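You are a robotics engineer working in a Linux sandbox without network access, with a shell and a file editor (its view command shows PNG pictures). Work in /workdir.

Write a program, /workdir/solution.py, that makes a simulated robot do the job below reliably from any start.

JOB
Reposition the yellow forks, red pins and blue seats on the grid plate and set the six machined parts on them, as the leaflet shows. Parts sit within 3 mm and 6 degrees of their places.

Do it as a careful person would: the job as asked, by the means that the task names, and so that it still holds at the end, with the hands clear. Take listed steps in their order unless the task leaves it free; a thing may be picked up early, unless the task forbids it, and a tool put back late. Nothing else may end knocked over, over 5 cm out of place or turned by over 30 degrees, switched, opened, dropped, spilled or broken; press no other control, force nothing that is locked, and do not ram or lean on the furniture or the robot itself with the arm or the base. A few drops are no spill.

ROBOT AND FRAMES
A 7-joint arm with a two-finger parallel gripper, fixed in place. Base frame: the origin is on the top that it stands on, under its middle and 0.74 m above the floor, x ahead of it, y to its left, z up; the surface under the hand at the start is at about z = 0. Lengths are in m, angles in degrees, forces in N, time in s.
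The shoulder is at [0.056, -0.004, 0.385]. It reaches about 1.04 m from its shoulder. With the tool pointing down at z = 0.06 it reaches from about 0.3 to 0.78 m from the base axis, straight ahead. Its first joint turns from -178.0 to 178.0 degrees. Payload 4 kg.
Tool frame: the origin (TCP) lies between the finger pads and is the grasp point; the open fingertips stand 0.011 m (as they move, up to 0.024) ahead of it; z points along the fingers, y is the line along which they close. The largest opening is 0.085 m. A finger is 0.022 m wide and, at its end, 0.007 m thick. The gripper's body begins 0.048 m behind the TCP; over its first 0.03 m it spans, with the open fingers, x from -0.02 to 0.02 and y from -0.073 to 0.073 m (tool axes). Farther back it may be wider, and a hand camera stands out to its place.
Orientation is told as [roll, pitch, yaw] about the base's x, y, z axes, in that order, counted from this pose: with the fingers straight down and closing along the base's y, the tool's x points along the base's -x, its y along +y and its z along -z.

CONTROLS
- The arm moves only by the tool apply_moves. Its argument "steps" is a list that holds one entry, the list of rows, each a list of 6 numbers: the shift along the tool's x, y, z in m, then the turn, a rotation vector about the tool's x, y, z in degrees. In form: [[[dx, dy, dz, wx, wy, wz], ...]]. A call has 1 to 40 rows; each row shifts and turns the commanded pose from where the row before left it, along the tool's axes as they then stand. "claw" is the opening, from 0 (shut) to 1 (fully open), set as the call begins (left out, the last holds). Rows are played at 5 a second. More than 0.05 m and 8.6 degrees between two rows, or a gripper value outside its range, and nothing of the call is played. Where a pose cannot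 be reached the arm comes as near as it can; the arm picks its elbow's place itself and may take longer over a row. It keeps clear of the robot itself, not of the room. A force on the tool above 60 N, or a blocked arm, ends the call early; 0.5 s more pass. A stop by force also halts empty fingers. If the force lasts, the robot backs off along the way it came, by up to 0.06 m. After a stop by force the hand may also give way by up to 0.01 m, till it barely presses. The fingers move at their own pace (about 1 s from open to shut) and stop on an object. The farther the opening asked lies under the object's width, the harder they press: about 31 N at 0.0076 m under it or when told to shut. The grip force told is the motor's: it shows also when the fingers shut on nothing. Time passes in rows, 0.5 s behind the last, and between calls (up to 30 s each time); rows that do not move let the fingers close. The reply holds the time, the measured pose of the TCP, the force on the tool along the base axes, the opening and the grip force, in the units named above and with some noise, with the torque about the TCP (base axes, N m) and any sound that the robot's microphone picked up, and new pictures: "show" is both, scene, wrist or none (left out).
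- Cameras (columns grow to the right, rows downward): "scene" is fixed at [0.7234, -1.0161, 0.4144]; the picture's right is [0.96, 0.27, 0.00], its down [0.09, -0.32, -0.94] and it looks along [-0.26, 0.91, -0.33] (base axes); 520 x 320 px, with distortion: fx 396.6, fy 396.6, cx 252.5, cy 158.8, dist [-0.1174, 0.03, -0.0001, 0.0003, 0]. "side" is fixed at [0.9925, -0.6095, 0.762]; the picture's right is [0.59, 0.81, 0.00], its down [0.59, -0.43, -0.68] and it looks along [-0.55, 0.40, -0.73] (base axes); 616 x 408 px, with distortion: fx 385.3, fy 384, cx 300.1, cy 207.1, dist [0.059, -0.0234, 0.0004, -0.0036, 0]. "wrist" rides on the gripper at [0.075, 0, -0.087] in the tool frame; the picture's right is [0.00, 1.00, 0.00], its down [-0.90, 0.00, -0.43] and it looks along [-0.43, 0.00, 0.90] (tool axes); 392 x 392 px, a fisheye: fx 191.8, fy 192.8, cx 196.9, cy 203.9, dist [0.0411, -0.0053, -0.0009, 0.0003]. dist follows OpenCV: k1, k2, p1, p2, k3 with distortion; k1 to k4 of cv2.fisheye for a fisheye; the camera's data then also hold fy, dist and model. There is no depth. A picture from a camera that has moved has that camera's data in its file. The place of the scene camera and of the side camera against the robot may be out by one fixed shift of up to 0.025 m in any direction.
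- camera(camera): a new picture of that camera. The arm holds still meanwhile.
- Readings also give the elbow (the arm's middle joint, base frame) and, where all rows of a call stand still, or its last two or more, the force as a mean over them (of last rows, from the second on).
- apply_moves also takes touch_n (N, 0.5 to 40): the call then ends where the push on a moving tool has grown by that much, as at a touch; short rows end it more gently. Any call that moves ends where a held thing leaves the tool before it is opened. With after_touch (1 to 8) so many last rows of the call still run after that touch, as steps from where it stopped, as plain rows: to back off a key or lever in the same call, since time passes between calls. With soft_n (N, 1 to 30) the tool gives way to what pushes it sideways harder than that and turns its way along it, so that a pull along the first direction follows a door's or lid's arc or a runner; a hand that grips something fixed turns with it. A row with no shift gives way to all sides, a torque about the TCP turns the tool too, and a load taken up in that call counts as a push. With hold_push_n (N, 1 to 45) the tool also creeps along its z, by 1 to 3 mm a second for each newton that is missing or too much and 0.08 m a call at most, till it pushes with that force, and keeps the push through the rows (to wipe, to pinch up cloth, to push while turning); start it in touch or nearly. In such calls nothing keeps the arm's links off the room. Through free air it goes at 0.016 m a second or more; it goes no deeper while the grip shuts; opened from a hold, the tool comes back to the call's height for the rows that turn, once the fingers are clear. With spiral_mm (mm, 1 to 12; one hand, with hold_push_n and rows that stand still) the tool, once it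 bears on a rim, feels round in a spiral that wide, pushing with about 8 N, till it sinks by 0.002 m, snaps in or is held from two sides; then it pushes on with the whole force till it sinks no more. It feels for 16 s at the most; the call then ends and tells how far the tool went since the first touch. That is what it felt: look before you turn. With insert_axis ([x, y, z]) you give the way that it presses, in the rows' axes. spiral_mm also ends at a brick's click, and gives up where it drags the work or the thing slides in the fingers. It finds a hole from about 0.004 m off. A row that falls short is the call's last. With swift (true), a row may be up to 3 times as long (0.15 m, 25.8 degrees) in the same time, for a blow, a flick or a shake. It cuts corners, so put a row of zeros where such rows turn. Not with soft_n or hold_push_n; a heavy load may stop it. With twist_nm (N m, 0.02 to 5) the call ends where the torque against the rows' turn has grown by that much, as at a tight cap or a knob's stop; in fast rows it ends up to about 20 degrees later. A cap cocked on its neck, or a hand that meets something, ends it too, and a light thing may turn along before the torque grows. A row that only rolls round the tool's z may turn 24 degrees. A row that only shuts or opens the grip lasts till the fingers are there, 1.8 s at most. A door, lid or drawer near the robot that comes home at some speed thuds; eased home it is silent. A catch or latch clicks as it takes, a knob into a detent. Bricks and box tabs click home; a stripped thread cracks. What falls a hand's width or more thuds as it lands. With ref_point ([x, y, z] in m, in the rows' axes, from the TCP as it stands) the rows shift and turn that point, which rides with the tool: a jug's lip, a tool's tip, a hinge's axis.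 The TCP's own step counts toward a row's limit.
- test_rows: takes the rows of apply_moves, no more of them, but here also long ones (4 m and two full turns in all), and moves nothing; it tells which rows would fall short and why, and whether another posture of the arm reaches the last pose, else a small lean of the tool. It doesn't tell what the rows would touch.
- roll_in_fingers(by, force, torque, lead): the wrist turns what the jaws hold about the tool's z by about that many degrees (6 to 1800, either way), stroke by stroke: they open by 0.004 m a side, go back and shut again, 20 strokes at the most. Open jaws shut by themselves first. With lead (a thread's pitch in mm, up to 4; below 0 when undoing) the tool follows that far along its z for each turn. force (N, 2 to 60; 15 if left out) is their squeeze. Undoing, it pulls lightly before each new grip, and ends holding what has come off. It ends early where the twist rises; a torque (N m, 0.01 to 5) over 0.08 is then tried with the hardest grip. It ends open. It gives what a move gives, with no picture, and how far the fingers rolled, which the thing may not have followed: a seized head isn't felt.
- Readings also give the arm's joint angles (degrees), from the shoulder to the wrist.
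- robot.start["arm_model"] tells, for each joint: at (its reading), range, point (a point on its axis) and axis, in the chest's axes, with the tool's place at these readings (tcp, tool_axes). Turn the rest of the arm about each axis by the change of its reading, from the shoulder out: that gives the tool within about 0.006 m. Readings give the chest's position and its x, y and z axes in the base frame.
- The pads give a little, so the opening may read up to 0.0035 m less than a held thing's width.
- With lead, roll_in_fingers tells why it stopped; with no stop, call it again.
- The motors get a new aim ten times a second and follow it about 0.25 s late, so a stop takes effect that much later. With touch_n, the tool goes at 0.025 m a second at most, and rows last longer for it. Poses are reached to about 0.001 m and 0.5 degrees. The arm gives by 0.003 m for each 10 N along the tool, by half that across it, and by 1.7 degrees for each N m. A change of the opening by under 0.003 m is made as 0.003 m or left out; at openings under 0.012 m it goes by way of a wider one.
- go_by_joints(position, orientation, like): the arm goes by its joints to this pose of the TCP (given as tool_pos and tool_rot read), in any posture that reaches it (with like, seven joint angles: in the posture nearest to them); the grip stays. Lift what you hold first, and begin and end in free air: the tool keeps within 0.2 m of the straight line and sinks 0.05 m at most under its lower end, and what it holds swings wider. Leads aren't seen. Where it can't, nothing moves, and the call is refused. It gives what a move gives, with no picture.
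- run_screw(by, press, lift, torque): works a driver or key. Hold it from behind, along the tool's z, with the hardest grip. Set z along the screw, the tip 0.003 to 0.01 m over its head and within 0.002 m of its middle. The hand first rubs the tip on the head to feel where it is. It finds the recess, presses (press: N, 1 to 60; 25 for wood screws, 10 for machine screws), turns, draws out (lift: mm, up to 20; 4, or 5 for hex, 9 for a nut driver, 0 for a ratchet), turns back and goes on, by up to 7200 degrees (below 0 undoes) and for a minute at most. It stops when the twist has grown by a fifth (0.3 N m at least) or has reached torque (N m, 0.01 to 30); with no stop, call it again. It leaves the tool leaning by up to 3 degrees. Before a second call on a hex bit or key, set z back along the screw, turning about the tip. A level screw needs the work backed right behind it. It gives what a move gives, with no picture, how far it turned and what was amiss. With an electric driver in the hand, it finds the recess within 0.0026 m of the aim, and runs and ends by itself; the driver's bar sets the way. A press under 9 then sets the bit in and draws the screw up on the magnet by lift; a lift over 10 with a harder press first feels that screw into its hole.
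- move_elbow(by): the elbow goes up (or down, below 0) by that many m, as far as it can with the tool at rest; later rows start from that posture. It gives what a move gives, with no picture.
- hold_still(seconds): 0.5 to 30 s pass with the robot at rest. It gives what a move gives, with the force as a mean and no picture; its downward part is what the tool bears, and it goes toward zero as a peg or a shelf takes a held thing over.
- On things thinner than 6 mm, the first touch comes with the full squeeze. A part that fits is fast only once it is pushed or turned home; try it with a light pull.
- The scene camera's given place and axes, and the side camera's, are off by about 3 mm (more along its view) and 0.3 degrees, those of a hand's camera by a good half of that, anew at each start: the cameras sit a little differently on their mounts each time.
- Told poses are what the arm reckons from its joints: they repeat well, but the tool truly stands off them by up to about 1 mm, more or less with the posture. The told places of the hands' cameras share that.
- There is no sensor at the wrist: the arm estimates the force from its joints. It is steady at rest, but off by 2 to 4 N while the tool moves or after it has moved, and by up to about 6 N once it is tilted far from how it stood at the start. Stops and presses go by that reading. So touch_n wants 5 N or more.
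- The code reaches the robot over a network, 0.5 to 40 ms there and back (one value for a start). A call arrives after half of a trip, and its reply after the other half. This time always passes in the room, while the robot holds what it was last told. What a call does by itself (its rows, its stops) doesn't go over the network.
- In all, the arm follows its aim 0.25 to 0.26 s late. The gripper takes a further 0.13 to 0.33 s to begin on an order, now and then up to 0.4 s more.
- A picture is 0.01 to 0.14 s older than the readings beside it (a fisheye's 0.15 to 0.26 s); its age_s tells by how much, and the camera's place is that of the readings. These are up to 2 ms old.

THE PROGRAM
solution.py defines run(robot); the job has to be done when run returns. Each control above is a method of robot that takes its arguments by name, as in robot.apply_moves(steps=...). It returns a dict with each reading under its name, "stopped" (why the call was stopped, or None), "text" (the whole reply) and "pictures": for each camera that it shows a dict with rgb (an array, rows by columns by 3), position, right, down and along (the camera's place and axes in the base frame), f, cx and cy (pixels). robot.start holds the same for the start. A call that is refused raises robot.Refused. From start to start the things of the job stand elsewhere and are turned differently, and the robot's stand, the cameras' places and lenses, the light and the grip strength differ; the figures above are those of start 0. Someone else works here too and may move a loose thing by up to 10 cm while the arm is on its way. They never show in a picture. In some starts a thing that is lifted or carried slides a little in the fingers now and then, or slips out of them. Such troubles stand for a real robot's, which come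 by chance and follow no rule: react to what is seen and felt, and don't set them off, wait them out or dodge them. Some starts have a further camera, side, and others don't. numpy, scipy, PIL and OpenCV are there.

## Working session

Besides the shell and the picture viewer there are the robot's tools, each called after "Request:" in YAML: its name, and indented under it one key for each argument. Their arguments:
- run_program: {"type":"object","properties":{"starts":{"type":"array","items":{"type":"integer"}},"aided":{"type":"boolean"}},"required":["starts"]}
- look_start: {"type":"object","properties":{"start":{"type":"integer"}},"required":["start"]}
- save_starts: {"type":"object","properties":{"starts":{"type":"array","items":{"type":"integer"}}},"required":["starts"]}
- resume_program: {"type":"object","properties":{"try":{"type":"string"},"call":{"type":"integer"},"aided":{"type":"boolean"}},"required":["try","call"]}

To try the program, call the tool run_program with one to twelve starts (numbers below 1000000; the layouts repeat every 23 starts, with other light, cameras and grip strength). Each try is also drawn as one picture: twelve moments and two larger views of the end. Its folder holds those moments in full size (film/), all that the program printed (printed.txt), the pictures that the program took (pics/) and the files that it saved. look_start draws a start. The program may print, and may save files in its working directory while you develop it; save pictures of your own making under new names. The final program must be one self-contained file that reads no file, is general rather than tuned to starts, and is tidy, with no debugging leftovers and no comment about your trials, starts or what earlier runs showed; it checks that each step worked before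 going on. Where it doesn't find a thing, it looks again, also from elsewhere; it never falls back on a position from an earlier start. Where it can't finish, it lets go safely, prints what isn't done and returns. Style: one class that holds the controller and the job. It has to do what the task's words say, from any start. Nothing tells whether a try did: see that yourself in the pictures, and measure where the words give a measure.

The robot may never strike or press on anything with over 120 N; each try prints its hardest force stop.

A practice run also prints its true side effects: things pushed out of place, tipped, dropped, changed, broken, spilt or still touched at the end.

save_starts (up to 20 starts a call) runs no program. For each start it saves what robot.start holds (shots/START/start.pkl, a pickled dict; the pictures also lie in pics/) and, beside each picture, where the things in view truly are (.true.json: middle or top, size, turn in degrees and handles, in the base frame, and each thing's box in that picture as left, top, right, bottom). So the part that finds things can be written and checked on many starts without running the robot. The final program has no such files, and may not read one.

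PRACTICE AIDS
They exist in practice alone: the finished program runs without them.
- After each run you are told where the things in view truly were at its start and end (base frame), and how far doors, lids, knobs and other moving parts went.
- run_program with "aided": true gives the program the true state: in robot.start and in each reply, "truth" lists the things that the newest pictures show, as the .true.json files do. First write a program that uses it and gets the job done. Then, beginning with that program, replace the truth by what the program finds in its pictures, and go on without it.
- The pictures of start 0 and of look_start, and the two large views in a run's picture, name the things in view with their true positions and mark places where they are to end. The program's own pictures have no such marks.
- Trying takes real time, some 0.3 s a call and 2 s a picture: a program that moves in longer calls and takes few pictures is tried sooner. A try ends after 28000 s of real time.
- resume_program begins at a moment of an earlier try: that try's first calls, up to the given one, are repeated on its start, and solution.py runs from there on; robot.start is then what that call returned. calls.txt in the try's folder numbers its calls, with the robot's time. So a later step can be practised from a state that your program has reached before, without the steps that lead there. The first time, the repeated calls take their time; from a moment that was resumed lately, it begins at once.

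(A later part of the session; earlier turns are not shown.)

```bash
cd /workdir && cat src/b_shapes.py src/e_fit.py
```

```text
# ---------------------------------------------------------------- the things
# A thing is a few prisms, in mm, standing upright on the origin, x along it.

def rectangle(x0, x1, y0, y1):
    return np.array([[x0, y0], [x1, y0], [x1, y1], [x0, y1]], float)


def arc(x, y, radius, start, end, count):
    a = np.radians(np.linspace(start, end, count))
    return np.stack([x + radius * np.cos(a), y + radius * np.sin(a)], 1)


def disc(radius, x=0, y=0, sides=36):
    return arc(x, y, radius, 0, 360, sides + 1)[:-1]


def prism(outline, axis, low, high, colour):
    frame = {"x": [Y, Z, X], "y": [X, Z, Y], "z": [X, Y, Z]}[axis]
    return Record(outline=outline * MM, frame=np.array(frame), low=low * MM, high=high * MM, colour=colour)


def prism_distance(part, points):
    """Signed distance from the points to a prism."""
    step, size = 0.25 * MM, 800
    mask = np.zeros((size, size), np.uint8)
    cv2.fillPoly(mask, [np.round((part.outline / step + size / 2) * 16).astype(np.int32)], 1, shift=4)
    flat = (cv2.distanceTransform(1 - mask, cv2.DIST_L2, 5) - cv2.distanceTransform(mask, cv2.DIST_L2, 5)) * step
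    local = points @ part.frame.T
    across = sample(flat, local[..., :2] / step + size / 2, 0.1)
    along = np.maximum(part.low - local[..., 2], local[..., 2] - part.high)
    return np.maximum(across, along)


def prism_edges(part, spacing=2.5 * MM):
    """Points on a prism's edges: place, direction and the two faces' normals."""
    a, b = part.outline, np.roll(part.outline, -1, 0)
    tangents = np.c_[unit(b - a), np.zeros(len(a))]
    normals = np.cross(tangents, Z)
    rows = []
    for k in range(len(a)):
        count = max(1, round(np.linalg.norm(b[k] - a[k]) / spacing))
        for s, (w, cap) in itertools.product((np.arange(count) + 0.5) / count, ((part.low, -Z), (part.high, Z))):
            rows.append([np.r_[a[k] + s * (b[k] - a[k]), w], tangents[k], normals[k], cap])
        count = max(1, round((part.high - part.low) / spacing))
        for s in (np.arange(count) + 0.5) / count:
            rows.append([np.r_[a[k], part.low + s * (part.high - part.low)], Z, normals[k - 1], normals[k]])
    return np.array(rows) @ part.frame


def make_shape(parts, bores=()):
    """Everything that is needed to see, grip and avoid a thing.

    bores are the mouths of its holes: middle (mm), outward normal, radius (mm).
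    """
    edges, colours = [], []
    for part in parts:
        e = prism_edges(part)
        outside = e[:, 0] + unit(e[:, 2] + e[:, 3]) * 0.4 * MM
        free = np.ones(len(e), bool)
        for other in parts:
            if other is not part:
                free &= prism_distance(other, outside) > 0.45 * MM
        edges.append(e[free])
        colours += [part.colour] * free.sum()
    for middle, normal, radius in bores:
        ring = turn(normal, np.arange(0, 360, 20)) @ unit(np.cross(normal, [1, 1, 1]))
        edges.append(np.stack([(middle + ring * radius) * MM, np.cross(normal, ring), -ring, ring * 0 + normal], 1))
        colours += ["bore"] * len(ring)
    edges = np.concatenate(edges)
    low = np.round(edges[:, 0].min(0), 3) - 3 * MM
    high = edges[:, 0].max(0) + 3.5 * MM
    cells = np.stack(np.meshgrid(*[np.arange(a, b, MM) for a, b in zip(low, high)], indexing="ij"), -1)
    each = np.stack([prism_distance(part, cells) for part in parts])
    field = each.min(0)
    skin = (field < 0) & (field > -1.2 * MM)
    main = parts[0].colour
    core = each[[part.colour == main for part in parts]].min(0)
    inner = cells[(core < -1.5 * MM) & (core > -3 * MM)]
    return Record(edges=edges, colours=np.array(colours), colour=main, low=low, field=field,
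                  middle=(edges[:, 0].min(0) + edges[:, 0].max(0)) / 2,
                  sharp=np.sum(edges[:, 2] * edges[:, 3], 1) < 0.7,
                  skin=spread(np.r_[edges[:, 0], cells[skin]], 260), inner=spread(inner, 48),
                  bare=cells[skin & (core > 2 * MM)][::12], solid=cells[skin])


def spread(points, count):
    """Some of the points, as far apart from each other as can be."""
    chosen, gaps = [], np.linalg.norm(points - points.mean(0), axis=1)
    for k in range(count):
        chosen.append(points[np.argmax(gaps)])
        new = np.linalg.norm(points - chosen[-1], axis=1)
        gaps = np.minimum(gaps, new) if k else new
    return np.array(chosen)


def depth_in(shape, points):
    """How deep the points (in the thing's frame) lie inside it; below 0 outside."""
    index = np.clip(np.round((points - shape.low) / MM).astype(int), 0, np.array(shape.field.shape) - 1)
    return -shape.field[index[..., 0], index[..., 1], index[..., 2]]


def make_shapes():
    upright = np.r_[[[-34, 22.3], [34, 22.3]], arc(27.5, 68.5, 6.5, 0, 90, 5), [[12.5, 75], [9, 71.5]],
                    arc(0, 60, 9, 0, -180, 9), [[-9, 71.5], [-12.5, 75]], arc(-27.5, 68.5, 6.5, 90, 180, 5)]
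    boss = np.r_[[[-18, 9.7], [18, 9.7]], arc(8, 34, 10, 0, 90, 4), arc(-8, 34, 10, 90, 180, 4)]
    shapes = {
        "fork": make_shape([prism(rectangle(-40, 40, -13.6, 22), "z", 13, 22.3, "yellow"),
                            prism(upright, "y", 8.3, 22, "yellow"),
                            prism(disc(4.7, -30, sides=16), "z", 0.5, 13, "metal"),
                            prism(disc(4.7, 30, sides=16), "z", 0.5, 13, "metal")],
                           [((x, -1.7, 22.3), Z, 3.75) for x in (-30, 30)]),
        "pin": make_shape([prism(disc(11.85), "z", 13, 28.2, "red"), prism(disc(4.9, sides=16), "z", 0.3, 13, "metal"),
                           prism(disc(3.8, sides=16), "z", 28.2, 43, "metal"),
                           prism(disc(2, sides=8), "z", 43, 46.5, "metal")]),
        "seat": make_shape([prism(disc(18.9), "z", 12.7, 35.4, "blue"), prism(disc(5.1, sides=16), "z", 0.3, 12.7, "metal")],
                           [((0, 0, 35.4), Z, 15.6)]),
        "shaft": make_shape([prism(disc(13.86, sides=6), "x", -35, 35, "brass"),
                             prism(disc(7.75, sides=24), "x", -59.6, -35, "brass"),
                             prism(disc(7.75, sides=24), "x", 35, 59.6, "brass")]),
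        "pillow block": make_shape([prism(rectangle(-42, 42, -16, 16), "z", 0.3, 9.7, "metal"),
                                    prism(boss, "y", -16, 16, "metal")],
                                   [((x, 0, z), n, 4.6) for x in (-30, 30) for z, n in ((0.3, -Z), (9.7, Z))]
                                   + [((0, 16 * s, 26), s * Y, 8.5) for s in (-1, 1)]),
        "tie bar": make_shape([prism(rectangle(-53.7, 53.7, -10.9, 10.9), "z", 0, 15, "black")],
                              [((x, 0, z), n, 4.5) for x in (-42.5, 42.5) for z, n in ((0, -Z), (15, Z))]),
    }
    for name, colour in (("brass bush", "brass"), ("steel bush", "metal"), ("nylon bush", "metal")):
        shapes[name] = make_shape([prism(disc(17), "z", 29.6, 38.6, colour), prism(disc(14), "z", 0, 29.6, colour)],
                                  [((0, 0, 38.6), Z, 6.9), ((0, 0, 0), -Z, 6.9)])
    for kind, shape in shapes.items():
        shape.ways, shape.grips = resting(kind, shape), make_grips(kind, shape)
    return shapes


# ---------------------------------------------------------------- seeing things

def soft(value, edge, width):
    """0 well below the edge, 1 well above it."""
    return np.clip((value - edge) / width + 0.5, 0, 1)


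def local_mean(values, weights, sigma):
    """At each pixel, the weighted mean of the values round it."""
    small = cv2.resize(np.dstack([values * weights, weights]).astype(np.float32), None, fx=0.25, fy=0.25,
                       interpolation=cv2.INTER_AREA)
    both = cv2.resize(cv2.GaussianBlur(small, (0, 0), sigma / 4) + 1e-3 * cv2.GaussianBlur(small, (0, 0), sigma),
                      values.shape[::-1])
    return both[..., 0] / (both[..., 1] + 1e-9)


def classify(view, white):
    """Adds to the view, for each colour, how much each pixel has of it."""
    view.image = view.rgb.astype(np.float32) / white.astype(np.float32)
    r, g, b = np.log(cv2.GaussianBlur(view.image, (0, 0), 0.6) + 4).transpose(2, 0, 1)
    red = soft(r - g, 0.45, 0.3) * soft(b - g, -0.35, 0.2)
    blue = soft(b - (r + g) / 2, 0.3, 0.25)
    yellow = soft((r + g) / 2 - b, 0.42, 0.25) * soft(r - g, -0.1, 0.1) * soft(g - b, 0.3, 0.2)
    dull = 1 - np.maximum(np.maximum(red, blue), yellow)
    green = g - (r + b) / 2
    bench = soft(green / np.clip(local_mean(green, (green > 0.06) * dull, 12), 0.08, 0.16), 0.55, 0.45) * dull
    view.maps = {"red": red, "blue": blue, "yellow": yellow, "brass": yellow, "bench": bench,
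                 "metal": dull - bench, "black": dull - bench}
    height, width = r.shape
    usable = in_sight(view, on_level(view, np.mgrid[1:width:3, 1:height:3].T, PLATE_TOP))
    view.usable = cv2.resize(cv2.erode(usable.astype(np.float32), np.ones((3, 3), np.uint8)), (width, height))


def hidden(shape, T, points, eye, beyond=False):
    """Whether the thing itself lies between the points and the eye (or anywhere on that line)."""
    steps = np.r_[np.arange(1.5, 20, 1.5), np.arange(20, 100, 3)] * MM
    steps = np.r_[steps, 0, -steps] if beyond else steps
    local = carry(inverse(T), points)
    way = unit(carry(inverse(T), eye) - local)
    return depth_in(shape, local[:, None] + way[:, None] * steps[:, None]).max(1) > (0 if beyond else 0.8 * MM)


def visible_edges(shape, T, view, others=()):
    """The edge points that the view should show, and which of them are outline."""
    eye = view.T[:3, 3]
    points = carry(T, shape.edges[:, 0])
    way = carry(inverse(T), eye) - shape.edges[:, 0]
    front = np.einsum("nkj,nj->nk", shape.edges[:, 2:], unit(way))
    bore = shape.colours == "bore"
    outline = ((front[:, 0] > 0) != (front[:, 1] > 0)) & ~bore
    keep = np.nonzero(np.where(bore, front[:, 1] > 0.3, outline | ((front.min(1) > 0.15) & shape.sharp)))[0]
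    keep = keep[in_sight(view, points[keep])]
    if view.plate is not None:
        to_plate = inverse(view.plate)
        keep = keep[~behind_box(carry(to_plate, eye), carry(to_plate, points[keep]), *PLATE_BOX)]
    for other, place in [(shape, T), *others]:
        keep = keep[~hidden(other, place, points[keep], eye)]
    points, e = points[keep], shape.edges[keep] @ T[:3, :3].T
    out = unit(np.cross(e[:, 1], points - eye))
    out *= np.sign(np.sum(out * np.where(bore[keep, None], e[:, 2], e[:, 2] + e[:, 3]), 1))[:, None]
    pixel = np.linalg.norm(points - eye, axis=1, keepdims=True) / view.f[0]
    outline = outline[keep]
    for other, place in [(shape, T), *others]:
        if other.colour == shape.colour:
            outline &= ~hidden(other, place, points + out * np.maximum(2 * pixel, 1.5 * MM), eye, beyond=True)
    return keep, out, outline


def match_edges(shape, T, view, reach, others=()):
    """For each visible edge point, how far off (in pixels) the picture has that edge."""
    keep, out, outline = visible_edges(shape, T, view, others)
    points = carry(T, shape.edges[keep, 0])
    pixels = project(view, points)
    along = project(view, points + shape.edges[keep, 1] @ T[:3, :3].T * MM) - pixels
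    normals = unit(along[:, ::-1] * [1, -1])
    normals *= np.sign(np.sum(normals * (project(view, points + out * MM) - pixels), 1))[:, None]
    offsets = np.arange(-reach - 2, reach + 2.1, 0.5)
    line = pixels[:, None] + normals[:, None] * offsets[:, None]
    aside = unit(along)[:, None] * 0.7
    profile = (sample(view.image, line + aside) + sample(view.image, line - aside)) / 2
    change = profile[:, 4:-2] - profile[:, 2:-4]
    brightness = profile.mean(2).mean(1, keepdims=True) + 40
    strength = np.linalg.norm(change, axis=2) / brightness
    blurred = np.minimum(0.7 * np.linalg.norm(profile[:, 6:] - profile[:, :-6], axis=2) / brightness, 2 * strength)
    gate = np.ones_like(strength)
    colours = shape.colours[keep]
    for colour in set(colours):
        rows = colours == colour
        if colour == "bore":
            gate[rows] = soft(-change[rows].sum(2), 0, 10) * 0.75 + 0.25
        else:
            rows &= outline
            has = sample(view.maps[colour], line[rows])
            least = 0.02 if colour in ("red", "blue", "yellow") else 0.4
            gate[rows] = np.maximum(has[:, :-6] - has[:, 6:], least)
    offsets = offsets[3:-3]
    peak = (strength[:, 1:-1] >= strength[:, :-2]) & (strength[:, 1:-1] > strength[:, 2:])
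    merit = peak * (np.maximum(strength, blurred).clip(0, 0.5) * gate)[:, 1:-1]
    best = np.argmax(merit * np.exp(-0.5 * (offsets[1:-1] / (0.7 * reach)) ** 2), 1)
    rows = np.arange(len(keep))
    a, b, c = (strength[rows, best + k] for k in range(3))
    off = offsets[best + 1] + 0.25 * (a - c) / np.minimum(a + c - 2 * b, -1e-6)
    main = outline | (colours == "bore")
    weight = soft(merit[rows, best], 0.07, 0.1) * np.where(main, 1, 0.3)
    return Record(points=points, pixels=pixels, normals=normals, off=np.clip(off, -reach, reach), weight=weight, main=main)


def fit_pose(shape, T, views, loose, axes=np.eye(3), reach=6, around=None, others=()):
    """Moves the thing till its edges lie on the pictures'.

    loose tells how far it may well be from the pose around: three shifts (mm)
    and three turns (degrees) along the given axes.  Gives the pose and the
    share of its outline that was found.
    """
    around = T if around is None else around
    stiff = np.diag(1 / np.r_[np.array(loose[:3]) * MM, np.radians(loose[3:])]) @ np.kron(np.eye(2), axes.T)
    for span in [s for s in (9, 6, 6, 4, 4, 2.5, 2.5) if s <= reach] + [1.5, 1.5]:
        middle = carry(T, shape.middle)
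        rows, offs, weights, mains = [], [], [], []
        for view in views:
            m = match_edges(shape, T, view, span, others)
            slope = np.stack([np.sum((project(view, m.points + a * 1e-4) - m.pixels) * m.normals, 1) * 1e4
                              for a in (X, Y, Z)], 1)
            rows.append(np.c_[slope, np.cross(m.points - middle, slope)])
            offs.append(m.off), weights.append(m.weight), mains.append(m.main)
        A, off, weight, main = (np.concatenate(v) for v in (rows, offs, weights, mains))
        if main.sum() < 8:
            return T, 0.0
        gone = np.r_[middle - carry(around, shape.middle), rotation_vector(T[:3, :3] @ around[:3, :3].T)]
        step = np.zeros(6)
        for scale in (1.0, 0.5, 0.3):
            w = weight / (1 + ((off - A @ step) / (scale * span)) ** 2)
            step = np.linalg.solve(A.T @ (A * w[:, None]) + stiff.T @ stiff, A.T @ (w * off) - stiff.T @ stiff @ gone)
        T = pose(p=middle) @ small_pose(step) @ pose(p=-middle) @ T
    found = weight * np.exp(-0.5 * ((off - A @ step) / 0.6) ** 2)
    return T, float(found[main].mean())


def in_sight(view, points):
    """Whether the points fall within the picture, and neither hand nor stand hides them."""
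    pixels = project(view, points)
    height, width = view.rgb.shape[:2]
    inside = np.all((pixels > 4) & (pixels < [width - 5, height - 5]), -1)
    if view.fisheye:
        inside &= np.linalg.norm(pixels - view.c, axis=-1) < 1.04 * view.f[0]
    eye = view.T[:3, 3]
    for low, high in STAND_BOXES:
        inside &= ~behind_box(eye, points, low, high)
    if view.tool is not None:
        to_tool = inverse(view.tool)
        eye, points = carry(to_tool, eye), carry(to_tool, points)
        for low, high, _ in hand_boxes(view.opening + 2 * MM)[:9]:
            inside &= ~behind_box(eye, points, low - [MM, 0, 0], high + [MM, 0, MM])
    return inside
```

```bash
cd /workdir && cat x_dbg.py build.py t16.py t6.py t3.py t9.py dl.sh odd.sh ed.py; ls runs
```

```text
def run(robot):
    import pickle,time,traceback,sys
    np.set_printoptions(precision=1,suppress=True,linewidth=200)
    LOG=[]; out=open('dbg.txt','w'); ST={}
    class Proxy:
        Refused=robot.Refused; start=robot.start; n=0
        def __getattr__(s,k):
            def f(**a):
                Proxy.n+=1
                try: r=getattr(robot,k)(**a)
                except robot.Refused as e: say('REFUSED',k,str(e)[:200]); raise
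                if r.get('stopped') and 'as was asked' not in str(r['stopped']): say('STOP',k,str(r['stopped'])[:90])
                if 'short' in r.get('text',''): say('SHORT',r['text'][:200].replace('\n',' '))
                if 'sound' in r.get('text',''): say('SOUND',[l for l in r['text'].split('\n') if 'sound' in l])
                if r.get('truth'): ST['truth']=r['truth']
                return r
            return f
    def say(*a): print('[%d t%.0f]'%(Proxy.n,j.reading['time_s']),*a,file=out,flush=True)
    def terr(kind,shape,T):
        c=carry(T,shape.middle); tt=[t for t in ST.get('truth',[]) if 'centre' in t and kind.split()[-1] in t['name']]
        if not tt: return ''
        t=min(tt,key=lambda t:np.linalg.norm(c-t['centre'])); return 'err %s tilt %.0f/%s'%((c-t['centre'])*1e3,angle_between(T[:3,2],Z),t.get('tilt'))
    def slim(view): return {a:b for a,b in vars(view).items() if a not in('maps','image','evidence','usable','level')}
    def keep(tag,kind,T,view,**k): LOG.append(dict(tag=tag,n=Proxy.n,kind=kind,T=T,view=slim(view),truth=ST.get('truth'),**k))
    class J(FixtureSetter):
        def picture(s):
            v=FixtureSetter.picture(s); keep('pic',None,None,v,things=[(t.kind,t.T) for t in s.things]); return v
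        def confirm(s,thing,view,*a,**k):
            T0=thing.T; f=s.refit(thing,[view],anew=not s.is_placed(thing)); keep('confirm',thing.kind,T0,view,others=[(t.kind,t.T) for t in s.things if t is not thing])
            say('confirm',thing.kind,'q %.2f moved %.1f %.1f'%(f.quality,np.linalg.norm(carry(f.T,thing.shape.middle)-carry(T0,thing.shape.middle))*1e3,twist(f.T,T0)),terr(thing.kind,thing.shape,f.T),'PLACED'*s.is_placed(f))
            return FixtureSetter.confirm(s,thing,view,*a,**k)
        def pick(s,thing,move):
            say('PICK',thing.kind,thing.T[:3,3]*1e3,'tilt %.0f w %.0f open %d legs %d ->'%(angle_between(move.pick[:3,2],-Z),move.width*1e3,move.opening*1e3,len(move.legs)),getattr(move.place,'holes','bench'),'tilt %.0f'%angle_between((move.goal@move.hold)[:3,2],-Z))
            return FixtureSetter.pick(s,thing,move)
        def measure_grasp(s,view):
            g=s.grasp; keep('grasp',s.held.kind,s.tool@g,view,picked=s.picked); q=FixtureSetter.measure_grasp(s,view); m=s.held.shape.middle
            say('grasp q %.2f/%.2f w %.1f'%(*q,s.opening*1e3),(carry(s.grasp,m)-carry(g,m))*1e3,np.degrees(rotation_vector(s.grasp[:3,:3]@g[:3,:3].T)),terr(s.held.kind,s.held.shape,s.tool@s.grasp)); return q
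        def push_home(s,home,depth):
            t=s.reading['time_s']; r=FixtureSetter.push_home(s,home,depth)
            say('push',r,'%.1fs'%(s.reading['time_s']-t),(s.tool-home)[:3,3]*1e3,'F',np.array(s.reading['force'])); return r
        def search(s,*a,**k):
            say('SEARCH',s.missing()); FixtureSetter.search(s,*a,**k); say('searched; missing',s.missing())
        def recover(s,*a,**k):
            say('RECOVER',s.held and s.held.kind,s.opening); return FixtureSetter.recover(s,*a,**k)
        def forget(s,thing):
            say('forget',thing.kind,thing.T[:3,3]*1e3); return FixtureSetter.forget(s,thing)
    import builtins; globals()['print']=lambda *a,**k:(builtins.print(*a,**k),k or builtins.print('***',*a,file=out,flush=True))
    j=J(Proxy()); t0=time.time()
    try: j.do_job()
    except Exception: traceback.print_exc(file=sys.stdout)
    say('END real %.0f cpu %.0f'%(time.time()-t0,time.process_time()))
    if j.plate is not None:
        pickle.dump(dict(log=LOG,plate=j.plate,leaflet=j.leaflet,white=j.white,mount=j.mount,things=[(t.kind,t.T) for t in j.things]),open('log.pkl','wb'))
import glob,sys
src=''.join(open(f).read() for f in sorted(glob.glob('/workdir/src/*.py')))
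open('/workdir/lib.py','w').write(src)
if len(sys.argv)>1:
    extra=open(sys.argv[1]).read() if sys.argv[1]!='final' else ''
    open('/workdir/solution.py','w').write(src.rstrip('\n')+'\n'+('\n\n'+extra if extra else ''))
from t9 import *
def put_at(j,T,w,q=None):
    q=postures(T)[0][0][np.argmin(postures(T)[1][0])] if q is None else q
    j.reading=dict(j.reading,tool_pos=T[:3,3],tool_rot=Rotation.from_matrix(T[:3,:3]@DOWN).as_euler('xyz',degrees=True),gripper_width=w); j.reading['joint angles']=q
def state(run,n):
    d=openlog(run); j=job(d); j.walls=wall_heights(map_grid(),j.plate,j.leaflet); e=[e for e in d['log'] if e['n']==n and e['tag']=='confirm'][0]
    t=Record(kind=e['kind'],shape=SH[e['kind']],T=e['T']); j.things=[Record(kind=k,shape=SH[k],T=T) for k,T in e['others']]+[t]; put_at(j,e['view']['tool'],e['view']['opening']); return j,t
if __name__=='__main__':
    np.set_printoptions(precision=2)
    j,t=state('015_start7',72); c,m=j.plan(t,j.open_places(),15)
    put_at(j,shifted(m.pick,0.018*Z),m.width); j.held=t; j.grasp=inverse(m.hold); goal=shifted(m.goal@m.hold,0.025*Z)
    room=j.room(); pts=j.load_points(); lifts=np.array([0, 0.025, 0.05, 0.08, 0.12, 0.16, 0.21, 0.27, 0.34])
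    for T in (j.tool,goal):
        q,s=postures(shifted(T,lifts[:,None]*Z)); print(q[0].round(),s.T,[[way_clear(room,q[k,w],q[k,w],pts) for k in range(9)] for w in (0,1)])
from sv import *
from fake import Fake
import time,sys
def setup(n):
    pl,lf,F=pickle.load(open(f'cache/f{n}.pkl','rb'))
    import lib; lib.make_shapes=lambda:SH
    j=FixtureSetter(Fake(n)); j.set_plate(pl); j.leaflet=lf; j.walls=wall_heights(map_grid(),pl,lf)
    j.things=[Record(kind=k,shape=SH[k],T=T) for k,T in F]
    return j
def desc(st,g,thing):
    T=st.poses[np.argmin(st.cost[g])]@thing.shape.grips.hold[g]
    return '%d%s/%.1f'%(angle_between(T[:3,2],-Z),{0.01:'',0.0045:'t'}.get(round(st.slack[np.argmin(st.cost[g])],4),'k'),st.best[g])
if __name__=='__main__':
  for n in map(int,sys.argv[1:]):
    j=setup(n); t0=time.time(); out=[]
    for it in range(45):
        places=j.open_places()
        if not places: break
        spare=[t for t in j.things if t.kind==places[0].kind and not j.is_placed(t)]
        costs=np.array([j.plan(t,places,np.inf)[0] for t in spare]); order=np.argsort(np.where(costs<6,-costs,-np.inf)); order=sorted(order,key=lambda k:spare[k] is not j.last)
        for k in order:
            t=spare[k]; c,m=j.plan(t,places,6 if t is not j.last else 15)
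            if m: break
        if m is None:
            t=spare[order[0]]; busy=[t.T[:3,3]]+[(j.plate@p.on_plate)[:3,3] for s in j.steps for p in s]
            for o in j.blockers(t,places):
                c,m=j.plan(o,j.stopovers(o,j.room([o]),busy))
                if m: out.append('CLEAR %s for %s'%(o.kind,t.kind)); t=o; break
        if m is None:
            out.append('FAIL %s %s tilt %d'%(t.kind,t.T[:3,3].round(2),angle_between(t.T[:3,2],Z))); t.T=j.plate@places[0].on_plate; continue
        if c>4.5 and t is not j.last: out.append('%s w%d c%.1f '%(t.kind,m.width*1e3,c)+' '.join(desc(a,g,t)+'>'+desc(b,g,t) for a,g,b in m.legs))
        t.T=m.goal; j.last=t
    print(n,'%.0fs'%(time.time()-t0),it,' | '.join(out),flush=True)
from sv import *
import time,sys
for n in map(int,sys.argv[1:]):
    pl,vs,lf=prep(n); t0=time.time()
    F=recognise(SH,[k for k,c in COUNTS.items() for _ in range(c)],[],vs,pl,lf,pl[:3,3],0.6)
    pickle.dump((pl,lf,[(f.kind,f.T) for f in F]),open(f'cache/f{n}.pkl','wb'))
    out='%d: %d found %.1fs minq %.2f minmerit %.2f'%(n,len(F),time.time()-t0,min(f.quality for f in F),min(f.merit for f in F))
    for t in tr(n):
        near=[f for f in F if f.kind==t['kind'] and np.linalg.norm(carry(f.T,f.shape.middle)-t['centre'])<0.03]
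        if not near: out+='\n   MISS %s'%t; continue
        f=near[0]; e=(carry(f.T,f.shape.middle)-t['centre'])*1e3; tl=angle_between(f.T[:3,2],Z)
        if np.linalg.norm(e)>3 or abs(tl-t['tilt'])>6: out+='\n   bad %s %s tilt %d/%d err %s q %.2f m %.2f'%(f.kind,t['centre'],tl,t['tilt'],e.round(),f.quality,f.merit)
    print(out)
# review/refit on logged pictures: qualities of the things believed present
from lg import *
from fake import Fake
import lib,sys; lib.make_shapes=lambda:SH
def job(d):
    j=FixtureSetter(Fake(0)); j.set_plate(d['plate']); j.leaflet=d['leaflet']; return j
if __name__=='__main__':
  for run in sys.argv[1:]:
    d=openlog(run); j=job(d); Q={}
    held={e['n'] for e in d['log'] if e['tag']=='grasp'}
    for e in d['log']:
        if e['tag']=='pic' and e['things'] and e['n'] not in held:
            v=vw(d,e); j.things=[Record(kind=k,shape=SH[k],T=T) for k,T in e['things']]
            for t in j.things:
                if j.clear_views(t,[v]):
                    q=j.refit(t,[v],4).quality; Q.setdefault((t.kind,j.is_placed(t)),[]).append((round(q,2),e['n']))
    for k in sorted(Q): print(k,len(Q[k]),sorted(Q[k])[:4])
# dl.sh run from to : log lines between two call numbers
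awk -F'[][ ]' -v a=${2:-0} -v b=${3:-9999} '$1==""{n=$2} n>=a && n<=b' runs/$1*/dbg.txt | grep -v REFUSED | cut -c1-150
# unusual lines of runs
for r in "$@"; do for d in runs/$r*; do echo "== $d"; grep -E 'STOP|SHORT|SOUND|\*\*\*|forget|SEARCH|RECOVER [a-z]|push False|END|bench' $d/dbg.txt | cut -c1-130 | head -${N:-14}; done; done
def sub(f,a,b):
    f='/workdir/src/'+f; s=open(f).read(); assert s.count(a)==1,(f,s.count(a),a); open(f,'w').write(s.replace(a,b))
def between(f,a,b,new):
    f='/workdir/src/'+f; s=open(f).read(); i=s.index(a); k=s.index(b,i+1) if b else len(s); open(f,'w').write(s[:i]+new+s[k:])
002_start1
004_start1
005_start0
006_start1
007_start0
008_start0
009_start0
009_start1
009_start2
009_start3
009_start4
009_start5
010_start10
010_start11
010_start12
010_start13
010_start14
010_start6
010_start7
010_start8
010_start9
011_start15
011_start16
011_start17
011_start18
011_start19
011_start20
011_start21
011_start22
012_start14
013_start14
014_start14
014_start3
015_start17
015_start3
015_start7
015_start9
```

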